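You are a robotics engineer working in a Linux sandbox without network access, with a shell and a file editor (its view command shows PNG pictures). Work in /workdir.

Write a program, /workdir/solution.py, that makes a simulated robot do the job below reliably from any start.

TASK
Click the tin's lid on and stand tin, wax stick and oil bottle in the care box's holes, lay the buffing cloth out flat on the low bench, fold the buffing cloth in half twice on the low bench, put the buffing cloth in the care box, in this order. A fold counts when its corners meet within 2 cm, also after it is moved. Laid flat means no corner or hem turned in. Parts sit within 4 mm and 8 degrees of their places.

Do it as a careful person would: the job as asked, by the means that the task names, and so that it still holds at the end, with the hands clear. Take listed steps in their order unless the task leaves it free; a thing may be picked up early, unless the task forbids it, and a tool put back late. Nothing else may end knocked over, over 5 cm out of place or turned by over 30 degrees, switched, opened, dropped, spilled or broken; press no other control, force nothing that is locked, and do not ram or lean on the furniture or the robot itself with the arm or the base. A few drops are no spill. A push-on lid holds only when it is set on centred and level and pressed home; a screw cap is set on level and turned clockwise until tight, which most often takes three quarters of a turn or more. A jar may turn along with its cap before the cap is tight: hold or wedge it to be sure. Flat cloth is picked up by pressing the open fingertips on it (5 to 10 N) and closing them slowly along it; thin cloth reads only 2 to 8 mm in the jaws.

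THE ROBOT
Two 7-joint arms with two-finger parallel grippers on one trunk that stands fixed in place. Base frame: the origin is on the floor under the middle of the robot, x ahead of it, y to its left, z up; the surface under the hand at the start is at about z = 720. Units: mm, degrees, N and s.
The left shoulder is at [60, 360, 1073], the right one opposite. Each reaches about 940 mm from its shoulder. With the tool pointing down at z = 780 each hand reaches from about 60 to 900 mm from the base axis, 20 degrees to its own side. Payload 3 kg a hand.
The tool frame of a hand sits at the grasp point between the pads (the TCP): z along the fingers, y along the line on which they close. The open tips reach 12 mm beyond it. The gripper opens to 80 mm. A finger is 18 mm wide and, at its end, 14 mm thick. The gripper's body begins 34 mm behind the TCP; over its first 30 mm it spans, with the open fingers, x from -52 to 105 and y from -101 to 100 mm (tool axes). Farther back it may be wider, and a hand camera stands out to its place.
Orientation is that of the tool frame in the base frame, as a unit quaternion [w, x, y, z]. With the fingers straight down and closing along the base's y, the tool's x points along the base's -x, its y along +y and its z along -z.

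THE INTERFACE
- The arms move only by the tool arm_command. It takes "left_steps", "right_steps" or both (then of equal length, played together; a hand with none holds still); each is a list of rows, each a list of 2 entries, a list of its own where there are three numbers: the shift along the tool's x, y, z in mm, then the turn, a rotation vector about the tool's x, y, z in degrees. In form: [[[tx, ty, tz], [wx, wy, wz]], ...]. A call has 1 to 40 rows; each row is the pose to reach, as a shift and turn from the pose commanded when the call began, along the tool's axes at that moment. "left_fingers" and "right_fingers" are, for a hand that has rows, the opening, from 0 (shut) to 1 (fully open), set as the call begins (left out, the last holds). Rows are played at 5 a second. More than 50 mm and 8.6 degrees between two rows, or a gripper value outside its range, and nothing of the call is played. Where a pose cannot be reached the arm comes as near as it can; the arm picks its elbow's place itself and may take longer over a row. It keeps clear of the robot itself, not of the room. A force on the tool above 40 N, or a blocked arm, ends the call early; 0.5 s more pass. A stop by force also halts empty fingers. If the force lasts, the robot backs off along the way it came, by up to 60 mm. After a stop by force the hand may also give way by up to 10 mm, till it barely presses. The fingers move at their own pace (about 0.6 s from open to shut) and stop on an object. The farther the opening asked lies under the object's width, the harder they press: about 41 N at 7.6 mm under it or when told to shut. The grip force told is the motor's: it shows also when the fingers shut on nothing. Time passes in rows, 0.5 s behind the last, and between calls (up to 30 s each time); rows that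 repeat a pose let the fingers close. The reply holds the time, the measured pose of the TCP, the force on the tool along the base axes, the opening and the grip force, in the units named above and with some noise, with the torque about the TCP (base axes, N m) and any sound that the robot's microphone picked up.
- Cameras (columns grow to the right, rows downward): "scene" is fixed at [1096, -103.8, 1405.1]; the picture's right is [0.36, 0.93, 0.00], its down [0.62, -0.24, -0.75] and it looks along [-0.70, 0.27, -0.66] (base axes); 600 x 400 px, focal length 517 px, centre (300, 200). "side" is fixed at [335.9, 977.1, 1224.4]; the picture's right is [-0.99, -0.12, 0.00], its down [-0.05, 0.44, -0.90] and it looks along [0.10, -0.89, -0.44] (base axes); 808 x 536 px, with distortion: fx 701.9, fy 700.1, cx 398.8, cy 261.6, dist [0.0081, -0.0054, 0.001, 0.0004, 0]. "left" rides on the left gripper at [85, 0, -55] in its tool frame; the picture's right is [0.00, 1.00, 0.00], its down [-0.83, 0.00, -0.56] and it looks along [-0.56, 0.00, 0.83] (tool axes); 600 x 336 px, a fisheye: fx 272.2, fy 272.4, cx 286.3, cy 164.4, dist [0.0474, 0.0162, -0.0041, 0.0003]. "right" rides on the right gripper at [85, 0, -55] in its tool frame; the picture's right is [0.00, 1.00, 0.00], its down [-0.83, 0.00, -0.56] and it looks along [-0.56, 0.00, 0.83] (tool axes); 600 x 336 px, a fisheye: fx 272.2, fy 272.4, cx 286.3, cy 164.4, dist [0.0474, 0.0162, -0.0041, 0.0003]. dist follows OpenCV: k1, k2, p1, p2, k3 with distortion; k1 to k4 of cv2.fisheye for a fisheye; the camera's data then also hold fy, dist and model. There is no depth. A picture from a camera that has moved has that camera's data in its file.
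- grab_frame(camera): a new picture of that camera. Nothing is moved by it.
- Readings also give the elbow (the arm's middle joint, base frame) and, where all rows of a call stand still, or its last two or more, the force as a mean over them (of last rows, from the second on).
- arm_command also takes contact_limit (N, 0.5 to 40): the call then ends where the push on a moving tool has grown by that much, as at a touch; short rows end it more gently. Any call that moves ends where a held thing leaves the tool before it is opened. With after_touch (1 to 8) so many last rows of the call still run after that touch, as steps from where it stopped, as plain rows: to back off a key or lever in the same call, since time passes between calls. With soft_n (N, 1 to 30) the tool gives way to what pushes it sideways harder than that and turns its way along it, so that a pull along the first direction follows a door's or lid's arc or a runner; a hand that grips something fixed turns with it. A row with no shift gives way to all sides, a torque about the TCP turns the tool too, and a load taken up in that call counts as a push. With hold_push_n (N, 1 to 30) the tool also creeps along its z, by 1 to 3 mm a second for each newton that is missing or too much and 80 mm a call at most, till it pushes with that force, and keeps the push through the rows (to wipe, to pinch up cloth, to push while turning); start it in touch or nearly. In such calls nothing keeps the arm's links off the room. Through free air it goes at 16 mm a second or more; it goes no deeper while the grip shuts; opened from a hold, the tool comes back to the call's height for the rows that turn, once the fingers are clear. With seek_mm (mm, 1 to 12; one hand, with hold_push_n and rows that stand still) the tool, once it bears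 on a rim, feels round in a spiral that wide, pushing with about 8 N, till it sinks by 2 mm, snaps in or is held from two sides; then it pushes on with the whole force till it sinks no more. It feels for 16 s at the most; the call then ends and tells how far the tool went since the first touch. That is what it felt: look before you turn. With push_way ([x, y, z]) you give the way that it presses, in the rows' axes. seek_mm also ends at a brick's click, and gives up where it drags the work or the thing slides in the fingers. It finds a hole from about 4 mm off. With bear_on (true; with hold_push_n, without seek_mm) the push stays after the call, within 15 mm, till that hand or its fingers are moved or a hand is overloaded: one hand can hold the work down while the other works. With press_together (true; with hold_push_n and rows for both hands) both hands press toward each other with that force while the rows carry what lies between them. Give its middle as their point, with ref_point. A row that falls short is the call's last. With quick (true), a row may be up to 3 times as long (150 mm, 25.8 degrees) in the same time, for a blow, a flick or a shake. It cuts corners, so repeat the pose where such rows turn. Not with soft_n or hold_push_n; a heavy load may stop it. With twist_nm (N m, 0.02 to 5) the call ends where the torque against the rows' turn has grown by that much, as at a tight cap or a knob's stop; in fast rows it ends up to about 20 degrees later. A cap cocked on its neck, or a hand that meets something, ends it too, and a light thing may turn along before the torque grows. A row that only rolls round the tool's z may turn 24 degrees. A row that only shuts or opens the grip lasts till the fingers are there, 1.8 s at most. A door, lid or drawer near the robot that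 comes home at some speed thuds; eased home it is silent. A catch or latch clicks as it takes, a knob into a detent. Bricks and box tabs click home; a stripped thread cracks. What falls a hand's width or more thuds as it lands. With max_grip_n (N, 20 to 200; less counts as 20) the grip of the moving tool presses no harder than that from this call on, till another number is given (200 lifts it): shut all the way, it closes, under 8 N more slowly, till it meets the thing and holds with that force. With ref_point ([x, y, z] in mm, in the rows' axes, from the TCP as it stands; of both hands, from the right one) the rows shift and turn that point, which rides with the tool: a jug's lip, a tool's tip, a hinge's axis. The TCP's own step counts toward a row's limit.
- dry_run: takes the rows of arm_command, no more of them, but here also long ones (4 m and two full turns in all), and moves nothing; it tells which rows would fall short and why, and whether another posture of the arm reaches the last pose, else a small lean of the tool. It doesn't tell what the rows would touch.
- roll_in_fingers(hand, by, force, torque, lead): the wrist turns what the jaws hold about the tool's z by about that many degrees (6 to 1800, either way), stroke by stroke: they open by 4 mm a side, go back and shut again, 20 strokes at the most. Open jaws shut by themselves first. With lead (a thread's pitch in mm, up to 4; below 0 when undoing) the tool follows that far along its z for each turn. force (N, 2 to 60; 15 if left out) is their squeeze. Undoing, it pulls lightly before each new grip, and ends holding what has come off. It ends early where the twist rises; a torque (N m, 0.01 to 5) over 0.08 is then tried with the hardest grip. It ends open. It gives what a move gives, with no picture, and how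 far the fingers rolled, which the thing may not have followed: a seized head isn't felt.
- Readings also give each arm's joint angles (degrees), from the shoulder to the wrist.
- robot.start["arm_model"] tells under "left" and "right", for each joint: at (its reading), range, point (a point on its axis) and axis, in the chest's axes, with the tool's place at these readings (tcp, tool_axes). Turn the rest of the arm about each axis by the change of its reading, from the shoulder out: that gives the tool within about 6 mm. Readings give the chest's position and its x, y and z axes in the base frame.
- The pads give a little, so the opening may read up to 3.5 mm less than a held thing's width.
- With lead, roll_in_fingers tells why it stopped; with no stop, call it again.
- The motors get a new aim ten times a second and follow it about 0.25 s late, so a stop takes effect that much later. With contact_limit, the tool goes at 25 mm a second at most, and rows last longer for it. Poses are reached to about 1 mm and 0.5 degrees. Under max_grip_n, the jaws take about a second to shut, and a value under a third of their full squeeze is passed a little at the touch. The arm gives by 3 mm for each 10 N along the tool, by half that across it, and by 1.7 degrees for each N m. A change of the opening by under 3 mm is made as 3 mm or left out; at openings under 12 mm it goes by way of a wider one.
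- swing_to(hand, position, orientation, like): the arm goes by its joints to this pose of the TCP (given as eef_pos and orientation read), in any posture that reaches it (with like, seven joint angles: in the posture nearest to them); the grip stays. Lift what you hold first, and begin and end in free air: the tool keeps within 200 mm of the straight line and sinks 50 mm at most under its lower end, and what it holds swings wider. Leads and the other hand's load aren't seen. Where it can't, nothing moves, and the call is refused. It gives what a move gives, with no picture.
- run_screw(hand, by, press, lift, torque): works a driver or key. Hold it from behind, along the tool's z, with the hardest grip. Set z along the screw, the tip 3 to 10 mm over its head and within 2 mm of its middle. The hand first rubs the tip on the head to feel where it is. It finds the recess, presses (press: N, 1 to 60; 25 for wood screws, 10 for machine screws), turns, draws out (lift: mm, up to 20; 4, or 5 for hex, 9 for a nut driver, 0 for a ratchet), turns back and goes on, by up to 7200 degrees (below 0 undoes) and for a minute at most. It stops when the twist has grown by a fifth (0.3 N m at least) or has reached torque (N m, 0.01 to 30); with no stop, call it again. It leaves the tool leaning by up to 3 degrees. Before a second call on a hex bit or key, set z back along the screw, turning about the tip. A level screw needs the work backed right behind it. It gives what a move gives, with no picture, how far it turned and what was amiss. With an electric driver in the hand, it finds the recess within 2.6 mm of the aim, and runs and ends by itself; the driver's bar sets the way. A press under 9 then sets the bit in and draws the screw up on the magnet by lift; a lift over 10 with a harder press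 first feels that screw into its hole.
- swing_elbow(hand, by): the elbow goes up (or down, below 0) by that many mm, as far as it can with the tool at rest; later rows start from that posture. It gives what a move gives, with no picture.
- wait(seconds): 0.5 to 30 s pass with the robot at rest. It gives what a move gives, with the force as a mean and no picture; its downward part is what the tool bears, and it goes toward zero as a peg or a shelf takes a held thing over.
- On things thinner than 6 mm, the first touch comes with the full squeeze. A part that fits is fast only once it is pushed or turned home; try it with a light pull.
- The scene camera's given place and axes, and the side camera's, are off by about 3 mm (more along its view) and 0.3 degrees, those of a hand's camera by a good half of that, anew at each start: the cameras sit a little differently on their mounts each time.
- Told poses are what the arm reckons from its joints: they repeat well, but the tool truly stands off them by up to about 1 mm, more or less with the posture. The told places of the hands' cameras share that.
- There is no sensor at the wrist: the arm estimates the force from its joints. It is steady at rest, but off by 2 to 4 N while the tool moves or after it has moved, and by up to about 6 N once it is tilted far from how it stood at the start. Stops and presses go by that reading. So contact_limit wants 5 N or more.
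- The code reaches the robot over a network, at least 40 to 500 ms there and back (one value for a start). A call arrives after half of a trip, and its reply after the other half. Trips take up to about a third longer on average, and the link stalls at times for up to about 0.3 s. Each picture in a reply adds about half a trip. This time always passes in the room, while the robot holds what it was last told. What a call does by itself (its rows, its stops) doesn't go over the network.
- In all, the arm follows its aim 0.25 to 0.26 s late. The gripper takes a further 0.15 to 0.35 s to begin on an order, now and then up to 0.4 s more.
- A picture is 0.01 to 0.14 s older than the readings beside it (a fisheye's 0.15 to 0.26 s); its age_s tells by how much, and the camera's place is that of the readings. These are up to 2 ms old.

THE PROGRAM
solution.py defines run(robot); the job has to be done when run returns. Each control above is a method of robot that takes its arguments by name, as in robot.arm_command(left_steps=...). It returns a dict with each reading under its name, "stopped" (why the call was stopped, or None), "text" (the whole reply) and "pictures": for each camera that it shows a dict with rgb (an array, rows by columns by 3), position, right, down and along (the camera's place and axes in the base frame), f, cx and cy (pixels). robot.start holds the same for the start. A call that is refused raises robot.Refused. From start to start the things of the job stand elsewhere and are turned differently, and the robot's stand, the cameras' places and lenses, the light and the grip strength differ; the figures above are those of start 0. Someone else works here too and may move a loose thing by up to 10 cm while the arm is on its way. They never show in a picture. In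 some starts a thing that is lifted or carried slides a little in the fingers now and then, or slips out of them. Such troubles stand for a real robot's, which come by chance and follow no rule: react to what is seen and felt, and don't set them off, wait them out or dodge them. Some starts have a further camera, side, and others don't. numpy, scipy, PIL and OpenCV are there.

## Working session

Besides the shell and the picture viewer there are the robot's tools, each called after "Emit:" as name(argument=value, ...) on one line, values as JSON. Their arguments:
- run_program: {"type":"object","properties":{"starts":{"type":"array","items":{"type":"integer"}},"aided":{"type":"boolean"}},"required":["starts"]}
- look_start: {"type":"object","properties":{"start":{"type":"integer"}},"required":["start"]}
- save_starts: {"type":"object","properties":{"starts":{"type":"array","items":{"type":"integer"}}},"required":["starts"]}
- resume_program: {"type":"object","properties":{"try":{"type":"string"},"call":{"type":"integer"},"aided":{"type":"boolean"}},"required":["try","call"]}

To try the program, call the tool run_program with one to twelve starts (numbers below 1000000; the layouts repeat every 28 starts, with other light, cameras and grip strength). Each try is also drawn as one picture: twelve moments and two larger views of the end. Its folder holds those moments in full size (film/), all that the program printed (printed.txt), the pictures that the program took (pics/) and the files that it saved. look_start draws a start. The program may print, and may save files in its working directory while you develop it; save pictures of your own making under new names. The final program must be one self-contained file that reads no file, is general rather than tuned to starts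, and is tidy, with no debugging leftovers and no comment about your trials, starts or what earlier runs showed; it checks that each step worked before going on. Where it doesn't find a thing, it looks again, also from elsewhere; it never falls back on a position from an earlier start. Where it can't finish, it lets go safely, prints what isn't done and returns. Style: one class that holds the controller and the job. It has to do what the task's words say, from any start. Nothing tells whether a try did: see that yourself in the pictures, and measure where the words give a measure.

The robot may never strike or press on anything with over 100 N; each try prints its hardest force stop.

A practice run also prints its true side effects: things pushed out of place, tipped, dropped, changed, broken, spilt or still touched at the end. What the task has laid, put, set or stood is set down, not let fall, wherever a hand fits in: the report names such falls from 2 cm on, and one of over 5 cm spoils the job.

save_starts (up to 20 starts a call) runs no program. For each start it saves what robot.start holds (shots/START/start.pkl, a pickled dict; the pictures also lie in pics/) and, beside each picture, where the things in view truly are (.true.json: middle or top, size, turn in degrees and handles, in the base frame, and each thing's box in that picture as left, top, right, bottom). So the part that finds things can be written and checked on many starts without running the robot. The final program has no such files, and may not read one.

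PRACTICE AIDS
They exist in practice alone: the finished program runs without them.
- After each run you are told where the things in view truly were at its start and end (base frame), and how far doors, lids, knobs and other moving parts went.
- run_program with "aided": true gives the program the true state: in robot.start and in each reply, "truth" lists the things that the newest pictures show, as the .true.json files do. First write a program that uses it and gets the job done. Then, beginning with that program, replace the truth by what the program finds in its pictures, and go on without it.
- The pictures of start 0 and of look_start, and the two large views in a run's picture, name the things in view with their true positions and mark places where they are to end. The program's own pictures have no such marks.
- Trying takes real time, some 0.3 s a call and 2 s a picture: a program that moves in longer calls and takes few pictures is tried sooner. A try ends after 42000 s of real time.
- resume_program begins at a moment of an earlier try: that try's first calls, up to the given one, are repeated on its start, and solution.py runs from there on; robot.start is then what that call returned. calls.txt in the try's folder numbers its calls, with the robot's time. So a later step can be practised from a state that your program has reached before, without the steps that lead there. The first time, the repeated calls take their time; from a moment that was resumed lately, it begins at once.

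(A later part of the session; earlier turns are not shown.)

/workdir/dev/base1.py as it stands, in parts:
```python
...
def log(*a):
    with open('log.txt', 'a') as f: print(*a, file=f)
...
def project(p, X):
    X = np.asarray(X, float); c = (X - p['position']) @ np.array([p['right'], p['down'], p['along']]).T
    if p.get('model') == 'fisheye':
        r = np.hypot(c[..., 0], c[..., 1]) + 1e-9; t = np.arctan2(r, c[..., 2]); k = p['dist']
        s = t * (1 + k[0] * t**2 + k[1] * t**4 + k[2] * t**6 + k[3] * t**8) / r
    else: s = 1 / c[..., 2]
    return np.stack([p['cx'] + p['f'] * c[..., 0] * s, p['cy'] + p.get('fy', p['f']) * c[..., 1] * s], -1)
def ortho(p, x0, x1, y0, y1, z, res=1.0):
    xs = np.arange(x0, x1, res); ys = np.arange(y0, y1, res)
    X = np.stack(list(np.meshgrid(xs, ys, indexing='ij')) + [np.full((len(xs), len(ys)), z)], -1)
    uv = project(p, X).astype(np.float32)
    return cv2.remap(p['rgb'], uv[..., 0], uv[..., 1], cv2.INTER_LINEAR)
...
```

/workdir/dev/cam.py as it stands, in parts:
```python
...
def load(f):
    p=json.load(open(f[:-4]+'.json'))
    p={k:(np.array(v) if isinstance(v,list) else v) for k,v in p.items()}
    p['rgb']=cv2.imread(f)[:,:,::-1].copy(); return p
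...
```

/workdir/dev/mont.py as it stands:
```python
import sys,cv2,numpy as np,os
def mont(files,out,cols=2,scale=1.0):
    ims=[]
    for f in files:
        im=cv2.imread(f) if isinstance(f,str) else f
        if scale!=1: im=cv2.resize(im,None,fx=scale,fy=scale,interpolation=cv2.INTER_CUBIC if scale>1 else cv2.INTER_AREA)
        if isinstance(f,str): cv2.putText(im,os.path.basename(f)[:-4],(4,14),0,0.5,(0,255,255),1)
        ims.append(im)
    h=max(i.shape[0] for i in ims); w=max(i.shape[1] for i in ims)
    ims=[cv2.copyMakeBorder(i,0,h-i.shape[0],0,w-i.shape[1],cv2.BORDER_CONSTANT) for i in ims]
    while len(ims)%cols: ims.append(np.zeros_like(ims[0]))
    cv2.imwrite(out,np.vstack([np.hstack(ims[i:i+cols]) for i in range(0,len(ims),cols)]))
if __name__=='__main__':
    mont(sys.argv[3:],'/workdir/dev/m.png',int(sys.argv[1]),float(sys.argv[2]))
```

Emit:
run_program(starts=[0,1,4,5,6,7,10,11,13,14], aided=true)

```text
start 0: the program ran to its end; ended at 77 s after 35 calls; force stops 0; side effects: none; picture: runs/006_start0/film.png
truly, at the start (base frame, mm): polish tin middle [378.0, 172.0, 754.0], turned -50.0 degrees; wax stick middle [545.0, 138.0, 768.0], turned -82.0 degrees; oil bottle middle [600.0, 138.0, 783.0], turned -90.0 degrees; polish lid middle [488.0, 138.0, 743.0], turned -90.0 degrees; buffing cloth middle [473.0, 325.0, 741.0], its own corners [[433.0, 428.0, 721.0], [475.0, 312.0, 721.0], [546.0, 234.0, 721.0], [396.0, 324.0, 721.0]], 22% lying open; low bench top [633.0, 340.0, 720.0], turned -90.0 degrees; care box top [500.0, -119.0, 743.0], turned -90.0 degrees; care box middle [500.0, -80.0, 757.0], turned -90.0 degrees; care kit board middle [500.0, -30.0, 735.0], turned -90.0 degrees
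truly, at the end (base frame, mm): polish tin middle [378.0, 172.0, 754.0], turned -50.0 degrees; wax stick middle [545.0, 138.0, 768.0], turned -82.0 degrees; oil bottle middle [600.0, 138.0, 783.0], turned -90.0 degrees; polish lid middle [488.0, 138.0, 743.0], turned -90.0 degrees; buffing cloth middle [502.0, 393.0, 723.0], its own corners [[702.0, 542.0, 721.0], [369.0, 551.0, 730.0], [290.0, 290.0, 734.0], [622.0, 196.0, 723.0]], 85% lying open; low bench top [633.0, 340.0, 720.0], turned -90.0 degrees; care box top [500.0, -119.0, 743.0], turned -90.0 degrees; care box middle [500.0, -80.0, 757.0], turned -90.0 degrees; care kit board middle [500.0, -30.0, 735.0], turned -90.0 degrees

start 1: the program ran to its end; ended at 70 s after 35 calls; force stops 0; side effects: none; picture: runs/006_start1/film.png
truly, at the start (base frame, mm): polish tin middle [389.0, 168.0, 754.0], turned 79.0 degrees; wax stick middle [545.0, 138.0, 768.0], turned -82.0 degrees; oil bottle middle [600.0, 138.0, 783.0], turned -90.0 degrees; polish lid middle [488.0, 138.0, 743.0], turned -90.0 degrees; buffing cloth middle [569.0, 329.0, 743.0], its own corners [[566.0, 457.0, 725.0], [599.0, 331.0, 721.0], [603.0, 202.0, 721.0], [469.0, 376.0, 721.0]], 22% lying open; low bench top [633.0, 340.0, 720.0], turned -90.0 degrees; care box top [500.0, -119.0, 743.0], turned -90.0 degrees; care box middle [500.0, -80.0, 757.0], turned -90.0 degrees; care kit board middle [500.0, -30.0, 735.0], turned -90.0 degrees
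truly, at the end (base frame, mm): polish tin middle [389.0, 171.0, 754.0], turned 79.0 degrees; wax stick middle [545.0, 138.0, 768.0], turned -82.0 degrees; oil bottle middle [600.0, 138.0, 783.0], turned -90.0 degrees; polish lid middle [488.0, 138.0, 743.0], turned -90.0 degrees; buffing cloth middle [563.0, 304.0, 731.0], its own corners [[572.0, 364.0, 721.0], [645.0, 208.0, 764.0], [367.0, 245.0, 724.0], [593.0, 241.0, 722.0]], 39% lying open; low bench top [633.0, 340.0, 720.0], turned -90.0 degrees; care box top [500.0, -119.0, 743.0], turned -90.0 degrees; care box middle [500.0, -80.0, 757.0], turned -90.0 degrees; care kit board middle [500.0, -30.0, 735.0], turned -90.0 degrees

start 4: the program ran to its end; ended at 64 s after 35 calls; force stops 0; side effects: none; picture: runs/006_start4/film.png
truly, at the start (base frame, mm): polish tin middle [343.0, 223.0, 746.0], turned 2.0 degrees; wax stick middle [495.0, 138.0, 768.0], turned -82.0 degrees; oil bottle middle [550.0, 138.0, 783.0], turned -90.0 degrees; polish lid middle [438.0, 138.0, 743.0], turned -90.0 degrees; buffing cloth middle [469.0, 338.0, 743.0], its own corners [[430.0, 453.0, 723.0], [473.0, 330.0, 721.0], [519.0, 229.0, 721.0], [374.0, 350.0, 722.0]], 25% lying open; low bench top [583.0, 340.0, 720.0], turned -90.0 degrees; care box top [450.0, -119.0, 743.0], turned -90.0 degrees; care box middle [450.0, -80.0, 757.0], turned -90.0 degrees; care kit board middle [450.0, -30.0, 735.0], turned -90.0 degrees
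truly, at the end (base frame, mm): polish tin middle [314.0, 218.0, 746.0], turned 10.0 degrees; wax stick middle [495.0, 138.0, 768.0], turned -82.0 degrees; oil bottle middle [550.0, 138.0, 783.0], turned -90.0 degrees; polish lid middle [438.0, 138.0, 743.0], turned -90.0 degrees; buffing cloth middle [500.0, 396.0, 723.0], its own corners [[700.0, 543.0, 721.0], [367.0, 580.0, 736.0], [297.0, 263.0, 737.0], [630.0, 199.0, 722.0]], 90% lying open; low bench top [583.0, 340.0, 720.0], turned -90.0 degrees; care box top [450.0, -119.0, 743.0], turned -90.0 degrees; care box middle [450.0, -80.0, 757.0], turned -90.0 degrees; care kit board middle [450.0, -30.0, 735.0], turned -90.0 degrees

start 5: the program ran to its end; ended at 65 s after 35 calls; force stops 0; side effects: none; picture: runs/006_start5/film.png
truly, at the start (base frame, mm): polish tin middle [360.0, 38.0, 754.0], turned -90.0 degrees; wax stick middle [495.0, 38.0, 768.0], turned -82.0 degrees; oil bottle middle [550.0, 38.0, 783.0], turned -90.0 degrees; polish lid middle [438.0, 38.0, 743.0], turned -90.0 degrees; buffing cloth middle [526.0, 285.0, 745.0], its own corners [[498.0, 404.0, 721.0], [531.0, 267.0, 721.0], [600.0, 194.0, 723.0], [431.0, 278.0, 721.0]], 19% lying open; low bench top [583.0, 240.0, 720.0], turned -90.0 degrees; care box top [450.0, -219.0, 743.0], turned -90.0 degrees; care box middle [450.0, -180.0, 757.0], turned -90.0 degrees; care kit board middle [450.0, -130.0, 735.0], turned -90.0 degrees
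truly, at the end (base frame, mm): polish tin middle [360.0, 38.0, 754.0], turned -90.0 degrees; wax stick middle [495.0, 38.0, 768.0], turned -82.0 degrees; oil bottle middle [550.0, 38.0, 783.0], turned -90.0 degrees; polish lid middle [438.0, 38.0, 743.0], turned -90.0 degrees; buffing cloth middle [556.0, 307.0, 724.0], its own corners [[704.0, 499.0, 721.0], [732.0, 147.0, 721.0], [387.0, 132.0, 721.0], [418.0, 462.0, 730.0]], 87% lying open; low bench top [583.0, 240.0, 720.0], turned -90.0 degrees; care box top [450.0, -219.0, 743.0], turned -90.0 degrees; care box middle [450.0, -180.0, 757.0], turned -90.0 degrees; care kit board middle [450.0, -130.0, 735.0], turned -90.0 degrees

start 6: the program ran to its end; ended at 67 s after 35 calls; force stops 1, the hardest at 41 N; side effects: none; picture: runs/006_start6/film.png
truly, at the start (base frame, mm): polish tin middle [396.0, 135.0, 754.0], turned 100.0 degrees; wax stick middle [545.0, 88.0, 768.0], turned -82.0 degrees; oil bottle middle [600.0, 88.0, 783.0], turned -90.0 degrees; polish lid middle [488.0, 88.0, 743.0], turned -90.0 degrees; buffing cloth middle [485.0, 311.0, 738.0], its own corners [[448.0, 430.0, 721.0], [479.0, 294.0, 721.0], [560.0, 192.0, 721.0], [391.0, 324.0, 721.0]], 25% lying open; low bench top [633.0, 290.0, 720.0], turned -90.0 degrees; care box top [500.0, -169.0, 743.0], turned -90.0 degrees; care box middle [500.0, -130.0, 757.0], turned -90.0 degrees; care kit board middle [500.0, -80.0, 735.0], turned -90.0 degrees
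truly, at the end (base frame, mm): polish tin middle [396.0, 135.0, 754.0], turned 100.0 degrees; wax stick middle [545.0, 88.0, 768.0], turned -82.0 degrees; oil bottle middle [600.0, 88.0, 783.0], turned -90.0 degrees; polish lid middle [488.0, 88.0, 743.0], turned -90.0 degrees; buffing cloth middle [550.0, 352.0, 722.0], its own corners [[737.0, 510.0, 722.0], [433.0, 531.0, 742.0], [406.0, 186.0, 732.0], [699.0, 164.0, 724.0]], 89% lying open; low bench top [633.0, 290.0, 720.0], turned -90.0 degrees; care box top [500.0, -169.0, 743.0], turned -90.0 degrees; care box middle [500.0, -130.0, 757.0], turned -90.0 degrees; care kit board middle [500.0, -80.0, 735.0], turned -90.0 degrees

start 7: the program ran to its end; ended at 75 s after 36 calls; force stops 1, the hardest at 40 N; side effects: none; picture: runs/006_start7/film.png
truly, at the start (base frame, mm): polish tin middle [398.0, 155.0, 747.0], turned 7.0 degrees; wax stick middle [419.0, 90.0, 768.0], turned -20.0 degrees; oil bottle middle [600.0, 88.0, 783.0], turned -90.0 degrees; polish lid middle [488.0, 88.0, 743.0], turned -90.0 degrees; buffing cloth middle [583.0, 351.0, 745.0], its own corners [[543.0, 446.0, 721.0], [597.0, 345.0, 721.0], [693.0, 234.0, 721.0], [533.0, 332.0, 735.0]], 17% lying open; low bench top [633.0, 290.0, 720.0], turned -90.0 degrees; care box top [500.0, -169.0, 743.0], turned -90.0 degrees; care box middle [500.0, -130.0, 757.0], turned -90.0 degrees; care kit board middle [500.0, -80.0, 735.0], turned -90.0 degrees
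truly, at the end (base frame, mm): polish tin middle [398.0, 155.0, 747.0], turned 7.0 degrees; wax stick middle [419.0, 90.0, 768.0], turned -20.0 degrees; oil bottle middle [600.0, 88.0, 783.0], turned -90.0 degrees; polish lid middle [488.0, 88.0, 743.0], turned -90.0 degrees; buffing cloth middle [555.0, 494.0, 732.0], its own corners [[416.0, 514.0, 753.0], [513.0, 574.0, 749.0], [664.0, 505.0, 728.0], [672.0, 427.0, 721.0]], 32% lying open; low bench top [633.0, 290.0, 720.0], turned -90.0 degrees; care box top [500.0, -169.0, 743.0], turned -90.0 degrees; care box middle [500.0, -130.0, 757.0], turned -90.0 degrees; care kit board middle [500.0, -80.0, 735.0], turned -90.0 degrees

start 10: the program ran to its end; ended at 66 s after 35 calls; force stops 1, the hardest at 40 N; side effects: none; picture: runs/006_start10/film.png
truly, at the start (base frame, mm): polish tin middle [349.0, 40.0, 754.0], turned -90.0 degrees; wax stick middle [495.0, 38.0, 768.0], turned -82.0 degrees; oil bottle middle [550.0, 38.0, 783.0], turned -90.0 degrees; polish lid middle [438.0, 38.0, 743.0], turned -90.0 degrees; buffing cloth middle [452.0, 263.0, 739.0], its own corners [[443.0, 411.0, 727.0], [459.0, 253.0, 721.0], [439.0, 156.0, 721.0], [382.0, 284.0, 721.0]], 25% lying open; low bench top [582.0, 240.0, 720.0], turned -90.0 degrees; care box top [450.0, -219.0, 743.0], turned -90.0 degrees; care box middle [450.0, -180.0, 757.0], turned -90.0 degrees; care kit board middle [450.0, -130.0, 735.0], turned -90.0 degrees; folded orange t-shirt middle [470.0, 711.0, 749.0], turned -89.0 degrees; folded orange t-shirt middle [476.0, 703.0, 729.0], turned -91.0 degrees
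truly, at the end (base frame, mm): polish tin middle [349.0, 40.0, 754.0], turned -90.0 degrees; wax stick middle [495.0, 38.0, 768.0], turned -82.0 degrees; oil bottle middle [550.0, 38.0, 783.0], turned -90.0 degrees; polish lid middle [438.0, 38.0, 743.0], turned -90.0 degrees; buffing cloth middle [566.0, 297.0, 723.0], its own corners [[730.0, 483.0, 723.0], [728.0, 141.0, 721.0], [391.0, 124.0, 721.0], [385.0, 441.0, 732.0]], 93% lying open; low bench top [582.0, 240.0, 720.0], turned -90.0 degrees; care box top [450.0, -219.0, 743.0], turned -90.0 degrees; care box middle [450.0, -180.0, 757.0], turned -90.0 degrees; care kit board middle [450.0, -130.0, 735.0], turned -90.0 degrees

start 11: the program ran to its end; ended at 63 s after 35 calls; force stops 0; side effects: none; picture: runs/006_start11/film.png
truly, at the start (base frame, mm): polish tin middle [350.0, 126.0, 754.0], turned 21.0 degrees; wax stick middle [495.0, 88.0, 768.0], turned -82.0 degrees; oil bottle middle [550.0, 88.0, 783.0], turned -90.0 degrees; polish lid middle [438.0, 88.0, 743.0], turned -90.0 degrees; buffing cloth middle [489.0, 269.0, 746.0], its own corners [[442.0, 369.0, 729.0], [496.0, 264.0, 721.0], [560.0, 146.0, 721.0], [393.0, 271.0, 727.0]], 19% lying open; low bench top [582.0, 290.0, 720.0], turned -90.0 degrees; care box top [450.0, -169.0, 743.0], turned -90.0 degrees; care box middle [450.0, -130.0, 757.0], turned -90.0 degrees; care kit board middle [450.0, -80.0, 735.0], turned -90.0 degrees; folded orange t-shirt middle [470.0, 761.0, 749.0], turned -89.0 degrees; folded orange t-shirt middle [476.0, 753.0, 729.0], turned -91.0 degrees
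truly, at the end (base frame, mm): polish tin middle [350.0, 126.0, 754.0], turned 21.0 degrees; wax stick middle [495.0, 88.0, 768.0], turned -82.0 degrees; oil bottle middle [550.0, 88.0, 783.0], turned -90.0 degrees; polish lid middle [438.0, 88.0, 743.0], turned -90.0 degrees; buffing cloth middle [533.0, 344.0, 723.0], its own corners [[740.0, 486.0, 721.0], [388.0, 509.0, 723.0], [340.0, 198.0, 721.0], [623.0, 157.0, 724.0]], 79% lying open; low bench top [582.0, 290.0, 720.0], turned -90.0 degrees; care box top [450.0, -169.0, 743.0], turned -90.0 degrees; care box middle [450.0, -130.0, 757.0], turned -90.0 degrees; care kit board middle [450.0, -80.0, 735.0], turned -90.0 degrees
truly, parts that move: first castor fork turns from 0 (shut) to 360 (open) degrees: 0 at the start, 0 to 0 on the way, 0 at the end; first castor wheel turns from 0 (shut) to 360 (open) degrees: -0 at the start, -0 to -0 on the way, -0 at the end

start 13: the program ran to its end; ended at 76 s after 35 calls; force stops 0; side effects: none; picture: runs/006_start13/film.png
truly, at the start (base frame, mm): polish tin middle [332.0, 76.0, 754.0], turned 112.0 degrees; wax stick middle [495.0, 88.0, 768.0], turned -82.0 degrees; oil bottle middle [550.0, 88.0, 783.0], turned -90.0 degrees; polish lid middle [438.0, 88.0, 743.0], turned -90.0 degrees; buffing cloth middle [497.0, 349.0, 739.0], its own corners [[443.0, 455.0, 721.0], [495.0, 337.0, 721.0], [590.0, 223.0, 721.0], [458.0, 323.0, 723.0]], 25% lying open; low bench top [582.0, 290.0, 720.0], turned -90.0 degrees; care box top [450.0, -169.0, 743.0], turned -90.0 degrees; care box middle [450.0, -130.0, 757.0], turned -90.0 degrees; care kit board middle [450.0, -80.0, 735.0], turned -90.0 degrees; folded orange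 t-shirt middle [470.0, 761.0, 749.0], turned -89.0 degrees; folded orange t-shirt middle [476.0, 753.0, 729.0], turned -91.0 degrees
truly, at the end (base frame, mm): polish tin middle [332.0, 76.0, 754.0], turned 112.0 degrees; wax stick middle [495.0, 88.0, 768.0], turned -82.0 degrees; oil bottle middle [550.0, 88.0, 783.0], turned -90.0 degrees; polish lid middle [438.0, 88.0, 743.0], turned -90.0 degrees; buffing cloth middle [538.0, 355.0, 723.0], its own corners [[719.0, 520.0, 721.0], [426.0, 535.0, 741.0], [395.0, 195.0, 742.0], [678.0, 170.0, 724.0]], 85% lying open; low bench top [582.0, 290.0, 720.0], turned -90.0 degrees; care box top [450.0, -169.0, 743.0], turned -90.0 degrees; care box middle [450.0, -130.0, 757.0], turned -90.0 degrees; care kit board middle [450.0, -80.0, 735.0], turned -90.0 degrees

start 14: the program ran to its end; ended at 70 s after 35 calls; force stops 0; side effects: none; picture: runs/006_start14/film.png
truly, at the start (base frame, mm): polish tin middle [328.0, 142.0, 754.0], turned 44.0 degrees; wax stick middle [495.0, 138.0, 768.0], turned -82.0 degrees; oil bottle middle [550.0, 138.0, 783.0], turned -90.0 degrees; polish lid middle [438.0, 138.0, 743.0], turned -90.0 degrees; buffing cloth middle [498.0, 317.0, 742.0], its own corners [[461.0, 446.0, 732.0], [503.0, 300.0, 721.0], [576.0, 209.0, 721.0], [507.0, 393.0, 773.0]], 20% lying open; low bench top [583.0, 340.0, 720.0], turned -90.0 degrees; care box top [450.0, -119.0, 743.0], turned -90.0 degrees; care box middle [450.0, -80.0, 757.0], turned -90.0 degrees; care kit board middle [450.0, -30.0, 735.0], turned -90.0 degrees
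truly, at the end (base frame, mm): polish tin middle [328.0, 142.0, 754.0], turned 44.0 degrees; wax stick middle [495.0, 138.0, 768.0], turned -82.0 degrees; oil bottle middle [550.0, 138.0, 783.0], turned -90.0 degrees; polish lid middle [438.0, 138.0, 743.0], turned -90.0 degrees; buffing cloth middle [514.0, 370.0, 722.0], its own corners [[701.0, 531.0, 731.0], [664.0, 183.0, 721.0], [343.0, 205.0, 721.0], [354.0, 550.0, 725.0]], 95% lying open; low bench top [583.0, 340.0, 720.0], turned -90.0 degrees; care box top [450.0, -119.0, 743.0], turned -90.0 degrees; care box middle [450.0, -80.0, 757.0], turned -90.0 degrees; care kit board middle [450.0, -30.0, 735.0], turned -90.0 degrees
```

```bash
cd /workdir; ls -la --time-style=full-iso runs/ | cut -c40-; ls runs/006_start5; cut -c1-200 runs/006_start5/log.txt
```

```text
28 13:56:29.219419003 +0000 .
28 13:38:33.150348083 +0000 ..
28 13:37:51.403466757 +0000 003_start4
28 13:40:19.719460421 +0000 004_start0
28 13:47:41.235441559 +0000 005_start0
28 13:46:41.591444107 +0000 005_start5
28 13:47:27.143442161 +0000 005_start6
28 14:04:51.367397551 +0000 006_start0
28 14:05:10.571396730 +0000 006_start1
28 14:04:19.535398911 +0000 006_start10
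28 14:04:15.647399077 +0000 006_start11
28 14:05:15.351396526 +0000 006_start13
28 14:05:04.559396987 +0000 006_start14
28 14:03:53.471400024 +0000 006_start4
28 14:04:22.211398796 +0000 006_start5
28 14:04:02.647399632 +0000 006_start6
28 14:05:38.387395542 +0000 006_start7
calls.txt
film
film.png
log.txt
p002_top.pkl
p007_hang.pkl
p009_pre.pkl
p011_at.pkl
p013_shut.pkl
p016_sheet.pkl
p020_flap.pkl
p024_grip.pkl
p028_sheet.pkl
p030_laid.pkl
p031_laid.pkl
p035_flat.pkl
pics
printed.txt
solution.py
var 0
  #1 l t=2.0 rt=4 n=7 at [ 530.  310. 1037.] err [-0.2  0.1  0.2] 0.2 F [1.5, 0.6, 0.7] op 80.1 g 0.1 J [2, 10, 3, 108, 2, 95, 4]  
  #2 grab left top
    cloth [[498, 404, 721], [531, 267, 721], [600, 194, 723], [431, 278, 721]] top 790.0 open 0.19
  #3 l t=5.9 rt=14 n=16 at [546. 398. 741.] err [-0.   0.6  0.6] 0.2 F [0.9, 0.6, 0.2] op 49.9 g 0.1 J [-11, 31, 5, 136, -11, 14, -104]  
  #4 l t=7.2 rt=13 n=4 at [547. 398. 733.] err [ 0.8  0.6 -7.2] 0.2 F [-1.3, 0.8, 7.7] op 49.7 g 0.0 J [-11, 32, 5, 135, -11, 13, -104]  
  #5 l t=13.0 rt=56 n=2 at [547. 397. 733.] err [ 0.1 -0.4  2.3] 0.1 F [0.8, 2.4, 8.1] op 3.1 g 11.8 J [-11, 32, 5, 135, -12, 13, -104]  
  #6 l t=17.2 rt=49 n=18 at [ 481.  289. 1400.] err [ 0.6 -0.7 -0.2] 0.3 F [0.7, 0.2, -0.5] op 3.1 g 11.5 J [-11, -14, 16, 84, 4, 110, -84]  
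  #6 r t=17.2 rt=49 n=18 at [ 430.  -10. 1130.] err [-0.1  0.5  0.1] 0.4 F [1.9, 0.0, -0.5] op 80.1 g 0.0 J [73, -26, -30, 146, 61, 22, -91]  
  #7 grab right hang
    cloth [[456, 279, 1378], [430, 247, 1176], [487, 220, 1017], [553, 238, 1171]] top 1426.0 open 0.09
    cloth [[456, 279, 1378], [430, 247, 1176], [487, 220, 1017], [553, 238, 1171]] top 1426.0 open 0.09
  #8 l t=19.2 rt=15 n=7 at [ 481.  290. 1362.] err [ 0.8 -0.5 -0.5] 0.1 F [-0.2, 1.3, 0.1] op 3.1 g 11.5 J [-14, -18, 18, 94, 6, 104, -86]  
  #8 r t=19.2 rt=15 n=7 at [468. 112. 994.] err [0.2 0.1 0.3] 0.3 F [1.8, 0.3, -2.3] op 80.1 g 0.1 J [90, 23, -52, 135, 142, 77, -147]  
  #9 grab right pre
    cloth [[456, 279, 1340], [436, 236, 1138], [479, 207, 982], [548, 229, 1134]] top 1388.0 open 0.08
    cloth [[456, 279, 1340], [436, 236, 1138], [479, 207, 982], [548, 229, 1134]] top 1388.0 open 0.08
  #10 r t=20.7 rt=11 n=4 at [480. 210. 996.] err [ 0.5  0.  -0.1] 0.3 F [1.9, 0.7, -2.9] op 80.1 g 0.1 J [90, 33, -46, 119, 149, 70, -142]  
  #11 grab right at
    cloth [[457, 279, 1340], [441, 233, 1138], [476, 206, 982], [545, 227, 1134]] top 1388.0 open 0.08
  #12 r t=22.5 rt=12 n=3 at [480. 210. 996.] err [ 0.2  0.1 -0.4] 0.2 F [1.8, 0.7, -2.9] op 1.8 g 34.6 J [90, 33, -46, 119, 150, 70, -142]  
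  #13 grab right shut
    cloth [[456, 279, 1340], [440, 234, 1138], [478, 199, 983], [540, 224, 1134]] top 1388.0 open 0.08
  #14 l t=25.9 rt=29 n=13 at [ 770.  483. 1089.] err [ 0.   0.5 -0.9] 0.3 F [0.4, 0.3, -0.9] op 3.1 g 11.5 J [-17, 33, 11, 69, -6, 79, -97]  
  #14 r t=25.9 rt=29 n=13 at [ 770.  145. 1091.] err [-0.1 -0.2  0.7] 0.2 F [1.1, 0.2, -1.9] op 1.8 g 34.8 J [63, 60, -61, 60, 94, 58, -67]  
  #15 l t=28.6 rt=22 n=11 at [ 770.  538. 1089.] err [-0.3  0.6 -1.2] 0.3 F [0.1, 0.3, -0.1] op 3.1 g 12.1 J [-20, 36, 10, 64, -6, 80, -102]  
    cloth [[745, 525, 1066], [759, 389, 891], [763, 130, 1088], [808, 379, 894]] top 1116.0 open 0.18
  #16 grab scene sheet
    cloth [[745, 525, 1066], [759, 389, 891], [763, 130, 1088], [808, 379, 894]] top 1115.0 open 0.18
  #17 l t=32.9 rt=38 n=17 at [424. 530. 742.] err [-0.9 -0.3  0.5] 0.2 F [0.8, -0.1, -0.7] op 3.1 g 11.7 J [-29, 24, 2, 152, -10, 4, -107]  
  #17 r t=32.9 rt=38 n=17 at [425. 144. 742.] err [-0.1 -0.5  0. ] 0.3 F [1.2, -0.2, 0.9] op 1.8 g 34.9 J [102, 62, -51, 108, 88, 46, -91]  
    cloth [[399, 514, 721], [598, 391, 721], [425, 130, 749], [640, 390, 724]] top 771.0 open 0.4
  #18 l t=34.6 rt=15 n=2 at [424. 530. 742.] err [-1.2 -0.2  0.2] 0.2 F [0.4, 0.9, 0.4] op 80.1 g 0.1 J [-29, 24, 2, 152, -10, 4, -107]  
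  #19 l t=38.4 rt=31 n=16 at [ 529.  359. 1036.] err [-0.5 -0.8 -0.4] 0.4 F [-0.4, 0.8, -0.2] op 80.1 g 0.2 J [-20, 11, 22, 109, -3, 96, 3]  
  #20 grab left flap
    cloth [[372, 515, 721], [598, 391, 721], [425, 130, 750], [640, 389, 724]] top 765.0 open 0.42
    cloth [[372, 515, 721], [598, 391, 721], [425, 130, 750], [640, 389, 724]] top 765.0 open 0.42
dist to outline [np.float64(3.0), np.float64(22.627416997969522)]
  #21 l t=43.6 rt=41 n=23 at [616. 384. 740.] err [-0.2 -0.1 -0.1] 0.3 F [0.6, 1.1, 0.3] op 43.9 g 0.0 J [-34, 43, 28, 120, -42, 28, -141]  
  #22 l t=45.0 rt=12 n=4 at [616. 384. 734.] err [-0.4  0.3 -5.7] 0.3 F [0.0, 0.8, 8.7] op 43.9 g 0.1 J [-34, 43, 28, 119, -43, 28, -141]  
  #23 l t=47.4 rt=22 n=2 at [616. 384. 734.] err [-0.2 -0.3  2.8] 0.4 F [1.1, 0.0, 3.9] op 2.3 g 33.7 J [-33, 43, 27, 119, -43, 28, -140]  
  #24 grab left grip
    cloth [[374, 537, 721], [597, 386, 721], [425, 131, 750], [644, 383, 730]] top 762.0 open 0.41
  #25 l t=48.6 rt=11 n=3 at [596. 375. 851.] err [-0.3  0.9 -2.5] 0.4 F [0.5, 1.1, -0.8] op 2.3 g 33.5 J [-44, 26, 41, 129, -30, 35, -148]  
  #25 r t=48.6 rt=11 n=3 at [445. 145. 862.] err [-0.2  0.  -0.4] 0.2 F [1.6, 0.1, -0.3] op 1.8 g 34.3 J [108, 52, -63, 111, 76, 53, -84]  
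  #26 l t=51.4 rt=23 n=11 at [ 769.  425. 1092.] err [-0.6  0.2  1.7] 0.4 F [0.9, 0.6, -0.5] op 2.3 g 33.7 J [-27, 34, 30, 72, -16, 78, -87]  
  #26 r t=51.4 rt=23 n=11 at [ 770.  144. 1090.] err [-0.2 -0.5  0.3] 0.3 F [2.6, -0.4, -1.5] op 1.8 g 35.1 J [62, 60, -60, 60, 93, 57, -68]  
  #27 l t=53.2 rt=16 n=11 at [ 771.  445. 1091.] err [  0.6 -34.7   1.2] 0.4 F [1.0, -2.4, 0.3] op 2.3 g 33.3 J [-27, 34, 30, 71, -17, 79, -89] stopped in row 6 (left hand): the force on the tool chan
    cloth [[778, 461, 778], [802, 129, 795], [763, 135, 1090], [773, 472, 1093]] top 1111.0 open 0.14
  #28 grab scene sheet
    cloth [[778, 462, 778], [808, 132, 796], [763, 134, 1090], [773, 473, 1093]] top 1111.0 open 0.13
  #29 l t=57.4 rt=37 n=17 at [425. 438. 742.] err [ 0.   0.2 -0.3] 0.4 F [1.0, -0.3, 0.6] op 2.3 g 33.9 J [-25, 24, 4, 154, -39, 3, -72]  
  #29 r t=57.4 rt=37 n=17 at [425. 144. 741.] err [-0.4 -1.  -0.8] 0.6 F [0.4, 0.7, 0.3] op 1.8 g 35.0 J [102, 61, -50, 108, 87, 45, -91]  
    cloth [[703, 499, 721], [732, 147, 721], [425, 132, 749], [427, 464, 744]] top 755.0 open 0.79
  #30 grab left laid
    cloth [[703, 499, 721], [732, 147, 721], [425, 132, 749], [427, 464, 744]] top 755.0 open 0.79
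  #31 grab right laid
    cloth [[703, 500, 721], [732, 147, 721], [425, 132, 749], [427, 463, 744]] top 755.0 open 0.79
  #32 l t=59.0 rt=12 n=2 at [425. 438. 742.] err [-0.1  0.2 -0.2] 0.2 F [0.7, 0.7, -0.3] op 40.3 g 0.0 J [-25, 24, 5, 154, -39, 3, -72]  
  #32 r t=59.0 rt=12 n=2 at [425. 144. 741.] err [-0.2 -1.2 -0.8] 0.6 F [0.6, 0.1, 0.3] op 39.8 g 0.0 J [102, 61, -50, 108, 87, 45, -91]  
  #33 l t=61.8 rt=9 n=10 at [410. 447. 831.] err [-0.1  0.1 -0.8] 0.2 F [1.0, 0.5, 0.3] op 40.3 g 0.0 J [-53, 2, 38, 163, -4, 15, -101]  
  #33 r t=61.8 rt=9 n=10 at [400. -81. 999.] err [ 0.3 -0.7 -0.6] 0.2 F [1.0, -0.9, -0.9] op 39.8 g 0.1 J [144, 43, -108, 141, 46, 64, -85]  
  #34 l t=65.2 rt=6 n=14 at [ 529.  311. 1036.] err [-0.9  1.1 -0.5] 0.2 F [0.4, 0.5, 1.7] op 80.1 g 0.1 J [-46, 17, 55, 108, -7, 96, 13]  
  #35 grab left flat
    cloth [[704, 499, 721], [732, 147, 721], [387, 132, 721], [418, 462, 730]] top 756.0 open 0.87
```

```bash
cd /workdir
cat > dev/show.py <<'E'
import sys,pickle,glob,os; sys.path.insert(0,'/workdir/dev')
import numpy as np,cv2
from base1 import ortho,project
from mont import mont
def th(d,name):
    for t in d['truth'] or []:
        if t['name']==name and 'centre' in t: return t
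def top(f,res=1.6,z=722,half=290):
    d=pickle.load(open(f,'rb')); t=th(d,'buffing cloth'); c=np.array(t['centre'])
    x0,y0=c[0]-half,c[1]-half
    o=ortho(d['pic'],x0,x0+2*half,y0,y0+2*half,z,res)[:,:,::-1].copy()
    for k in t['own_corners']: cv2.circle(o,(int((k[1]-y0)/res),int((k[0]-x0)/res)),3,(0,0,255),-1)
    cv2.putText(o,f.split('/')[-2][4:]+' '+os.path.basename(f)[1:-4]+' %.2f'%t['lies_open'],(3,14),0,0.5,(0,255,255),1)
    return o
def raw(f):
    d=pickle.load(open(f,'rb')); t=th(d,'buffing cloth'); o=d['pic']['rgb'][:,:,::-1].copy()
    if t:
      for k in project(d['pic'],np.array(t['own_corners'])): cv2.circle(o,tuple(int(v) for v in np.clip(k,-999,999)),2,(0,0,255),-1)
    cv2.putText(o,f.split('/')[-2][4:]+' '+os.path.basename(f)[1:-4],(3,14),0,0.5,(0,255,255),1)
    return o
if __name__=='__main__':
    mode,cols,sc=sys.argv[1],int(sys.argv[2]),float(sys.argv[3])
    mont([top(f,sc) if mode=='top' else raw(f) for f in sys.argv[4:]],'/workdir/dev/m.png',cols,1 if mode=='top' else sc)
E
python3 dev/show.py top 5 1.6 runs/006_*/p*_flap.pkl runs/006_*/p*_flat.pkl; grep -h "stop" runs/006_*/log.txt | cut -c1-330
```

```text
  #27 l t=61.6 rt=15 n=11 at [ 727.  552. 1091.] err [  0.3 -28.1   0.7] 0.2 F [-1.0, 0.9, 0.8] op 1.7 g 40.7 J [-34, 28, 24, 79, -11, 76, -100] stopped in row 7 (left hand): the force on the tool changed by as much as was asked; the commanded pose now lies on the row's line, as far along as the tool got 
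  #17 l t=30.5 rt=40 n=17 at [456. 588. 771.] err [31.4  0.  29. ] 0.2 F [0.3, 0.1, 0.5] op 1.8 g 36.5 J [-26, 23, -3, 143, 6, 14, -124] stopped in row 17 (left hand): the force on the tool passed its limit at 40 N (the readings are from after the stop); the commanded pose is now the measured one 
  #17 r t=30.5 rt=40 n=17 at [453. 145. 768.] err [27.7  0.3 25.9] 3.5 F [0.0, 0.1, -1.1] op 1.8 g 37.0 J [80, 46, -28, 108, 69, 29, -88] stopped in row 17 (left hand): the force on the tool passed its limit at 40 N (the readings are from after the stop); the commanded pose is now the measured one 
  #27 l t=52.7 rt=12 n=11 at [ 770.  439. 1091.] err [  0.  -41.2   0.9] 0.0 F [-1.3, -2.2, 0.6] op 2.1 g 36.9 J [-16, 32, 13, 71, -7, 78, -93] stopped in row 5 (left hand): the force on the tool changed by as much as was asked; the commanded pose now lies on the row's line, as far along as the tool got 
  #27 l t=51.0 rt=12 n=11 at [ 767.  494. 1089.] err [ -1.3 -36.5  -1. ] 0.0 F [-1.2, -0.7, -2.5] op 2.1 g 37.2 J [-32, 36, 33, 69, -19, 80, -92] stopped in row 5 (left hand): the force on the tool changed by as much as was asked; the commanded pose now lies on the row's line, as far along as the tool got 
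  #27 l t=62.0 rt=17 n=11 at [ 768.  510. 1090.] err [ -0.  -20.1  -0.3] 0.2 F [-0.6, -3.5, -1.1] op 2.4 g 35.3 J [-31, 36, 29, 67, -17, 80, -94] stopped in row 9 (left hand): the force on the tool changed by as much as was asked; the commanded pose now lies on the row's line, as far along as the tool got 
  #27 l t=55.0 rt=11 n=11 at [ 727.  538. 1091.] err [  0.8 -41.8   1. ] 0.2 F [-1.2, -3.0, -1.3] op 2.3 g 38.2 J [-30, 27, 19, 80, -9, 75, -100] stopped in row 5 (left hand): the force on the tool changed by as much as was asked; the commanded pose now lies on the row's line, as far along as the tool got 
  #27 l t=51.1 rt=17 n=11 at [ 726.  571. 1090.] err [-0.5 -9.3 -0.5] 0.3 F [-1.9, 0.2, -2.3] op 2.5 g 28.0 J [-42, 30, 32, 78, -16, 76, -99] stopped in row 11 (left hand): the force on the tool changed by as much as was asked; the commanded pose now lies on the row's line, as far along as the tool got 
  #27 l t=53.2 rt=16 n=11 at [ 771.  445. 1091.] err [  0.6 -34.7   1.2] 0.4 F [1.0, -2.4, 0.3] op 2.3 g 33.3 J [-27, 34, 30, 71, -17, 79, -89] stopped in row 6 (left hand): the force on the tool changed by as much as was asked; the commanded pose now lies on the row's line, as far along as the tool got 
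  #17 l t=33.9 rt=37 n=17 at [446. 628. 772.] err [22.8 -1.3 30.5] 1.0 F [-7.3, -14.3, 39.0] op 3.5 g 22.7 J [-37, 24, 2, 142, -3, 14, -123] stopped in row 17 (left hand): the force on the tool passed its limit at 41 N (the readings are from after the stop); the commanded pose is now the measured one 
  #17 r t=33.9 rt=37 n=17 at [440. 196. 757.] err [16.4  0.7 15.4] 2.5 F [-0.9, 1.6, 1.9] op 2.0 g 22.7 J [86, 53, -32, 100, 69, 33, -81] stopped in row 17 (left hand): the force on the tool passed its limit at 41 N (the readings are from after the stop); the commanded pose is now the measured one 
  #5 l t=9.3 rt=7 n=2 at [595. 463. 732.] err [-0.9  0.7  2.3] 0.2 F [1.4, 0.9, 2.2] op 1.9 g 44.5 J [-23, 38, 10, 124, -18, 20, -119] stopped in row 1 (left hand): the force on the tool passed its limit at 40 N (the readings are from after the stop); the commanded pose is now the measured one 
```

View /workdir/dev/m.png

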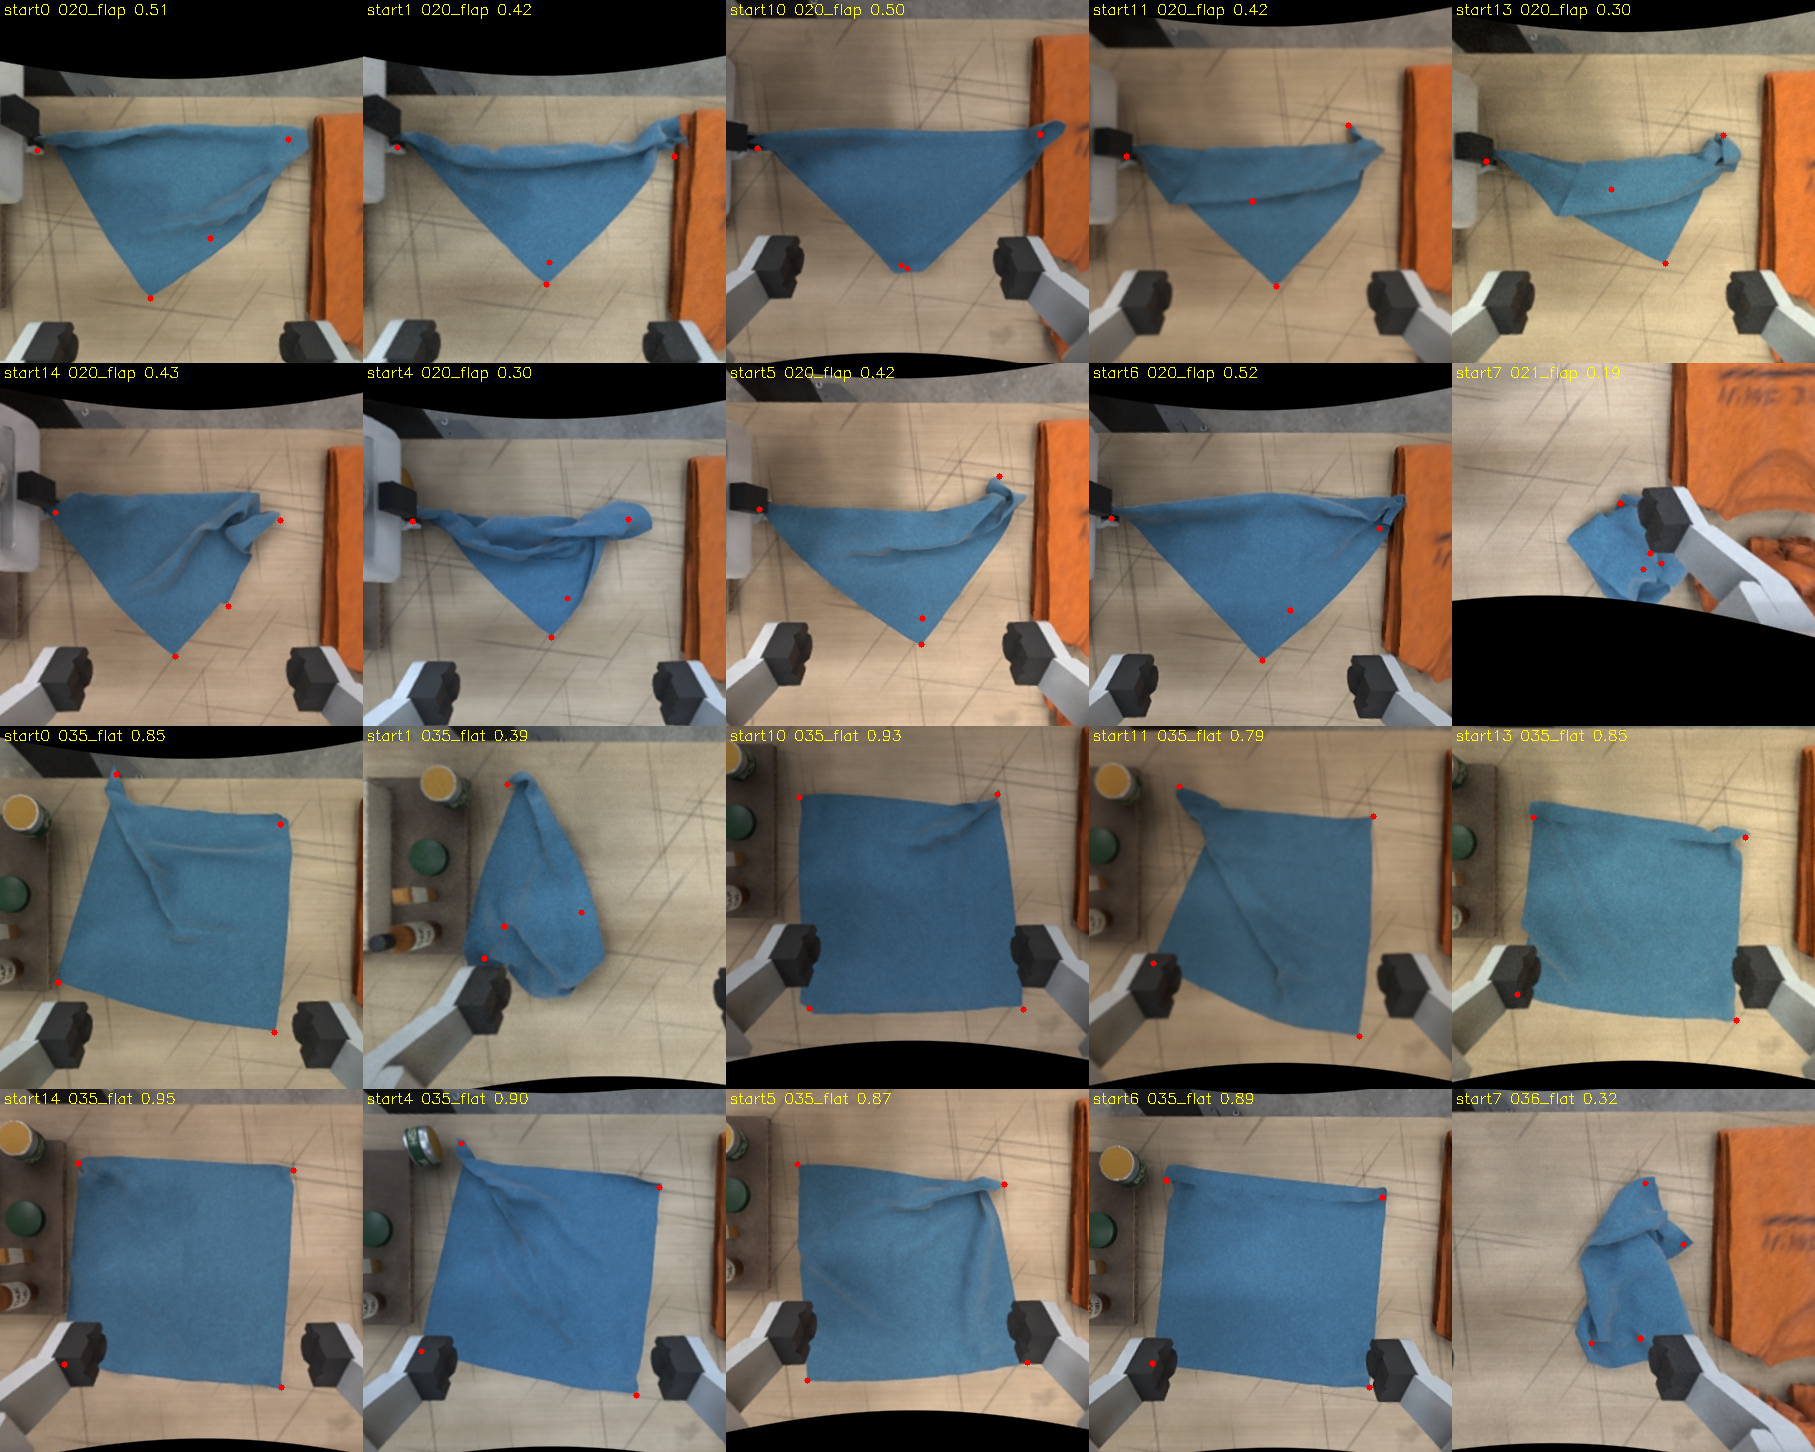

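```bash
cd /workdir; grep -H "^var" runs/006_*/log.txt | tr '\n' ' '; python3 dev/show.py raw 4 0.8 runs/006_start{5,13}/p*_{hang,pre,at,shut}.pkl runs/006_start{0,6,14,5}/p*_grip.pkl runs/006_start{0,6,14,5}/p030_laid.pkl; grep -A3 "#3 l" runs/006_start7/log.txt | cut -c1-200;  grep "#2[123] l" runs/006_start{0,6,14}/log.txt | cut -c1-150
```

```text
runs/006_start0/log.txt:var 1 runs/006_start1/log.txt:var 1 runs/006_start10/log.txt:var 0 runs/006_start11/log.txt:var 0 runs/006_start13/log.txt:var 0 runs/006_start14/log.txt:var 1 runs/006_start4/log.txt:var 1 runs/006_start5/log.txt:var 0 runs/006_start6/log.txt:var 1 runs/006_start7/log.txt:var 1   #3 l t=6.7 rt=11 n=18 at [596. 463. 740.] err [ 0.1  0.1 -0.4] 0.1 F [2.2, 0.1, -1.2] op 50.0 g 0.0 J [-23, 36, 10, 124, -18, 21, -119]  
  #4 l t=8.1 rt=8 n=4 at [596. 462. 732.] err [ 0.3 -0.3 -7.5] 0.2 F [0.4, -1.3, 8.4] op 50.0 g 0.1 J [-23, 38, 10, 124, -18, 20, -119]  
  #5 l t=9.3 rt=7 n=2 at [595. 463. 732.] err [-0.9  0.7  2.3] 0.2 F [1.4, 0.9, 2.2] op 1.9 g 44.5 J [-23, 38, 10, 124, -18, 20, -119] stopped in row 1 (left hand): the force on the tool passed its li
  #6 l t=13.8 rt=48 n=19 at [ 480.  341. 1400.] err [-0.1  0.8 -0.2] 0.2 F [1.0, -0.2, -0.6] op 1.9 g 44.9 J [-28, -16, 23, 85, 7, 110, -94]  
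runs/006_start0/log.txt:  #21 l t=50.6 rt=31 n=21 at [600. 417. 740.] err [ 0.6 -0.2 -0.3] 0.3 F [-0.3, 1.9, -0.6] op 34.2 g 0.0 J [-30, 38, 20, 124, 
runs/006_start0/log.txt:  #22 l t=52.3 rt=12 n=4 at [601. 417. 734.] err [ 1.5  0.  -5.9] 0.3 F [-1.6, 1.2, 6.7] op 34.4 g 0.3 J [-29, 39, 19, 123, -3
runs/006_start0/log.txt:  #23 l t=54.0 rt=12 n=2 at [602. 417. 734.] err [0.5 0.1 2. ] 0.1 F [-0.1, 0.7, 6.6] op 1.9 g 41.3 J [-29, 39, 19, 123, -33, 
runs/006_start6/log.txt:  #21 l t=44.2 rt=42 n=19 at [651. 418. 740.] err [ 1.  -0.6 -0.2] 0.3 F [-0.7, -0.3, -0.3] op 34.2 g 0.0 J [-25, 43, 18, 113,
runs/006_start6/log.txt:  #22 l t=45.7 rt=14 n=4 at [651. 418. 734.] err [ 1.  -0.5 -6.1] 0.0 F [-1.5, -1.7, 7.2] op 34.2 g 0.1 J [-25, 44, 18, 113, -
runs/006_start6/log.txt:  #23 l t=47.1 rt=13 n=2 at [651. 419. 734.] err [0.7 0.8 2.3] 0.2 F [-1.5, 0.6, 6.7] op 2.3 g 22.4 J [-25, 44, 17, 113, -27, 
runs/006_start14/log.txt:  #21 l t=43.6 rt=34 n=20 at [594. 431. 740.] err [-0.5 -0.3  0.3] 0.2 F [-1.5, 0.4, -1.2] op 34.2 g 0.0 J [-26, 37, 16, 125,
runs/006_start14/log.txt:  #22 l t=45.2 rt=10 n=4 at [595. 430. 734.] err [ 0.  -1.  -6.5] 0.3 F [-3.5, 0.3, 8.8] op 34.2 g 0.3 J [-26, 38, 15, 124, -
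runs/006_start14/log.txt:  #23 l t=48.4 rt=21 n=2 at [594. 431. 734.] err [-0.1  0.7  2.7] 0.2 F [-2.5, 1.3, 6.7] op 2.3 g 38.2 J [-26, 38, 15, 125, -
```

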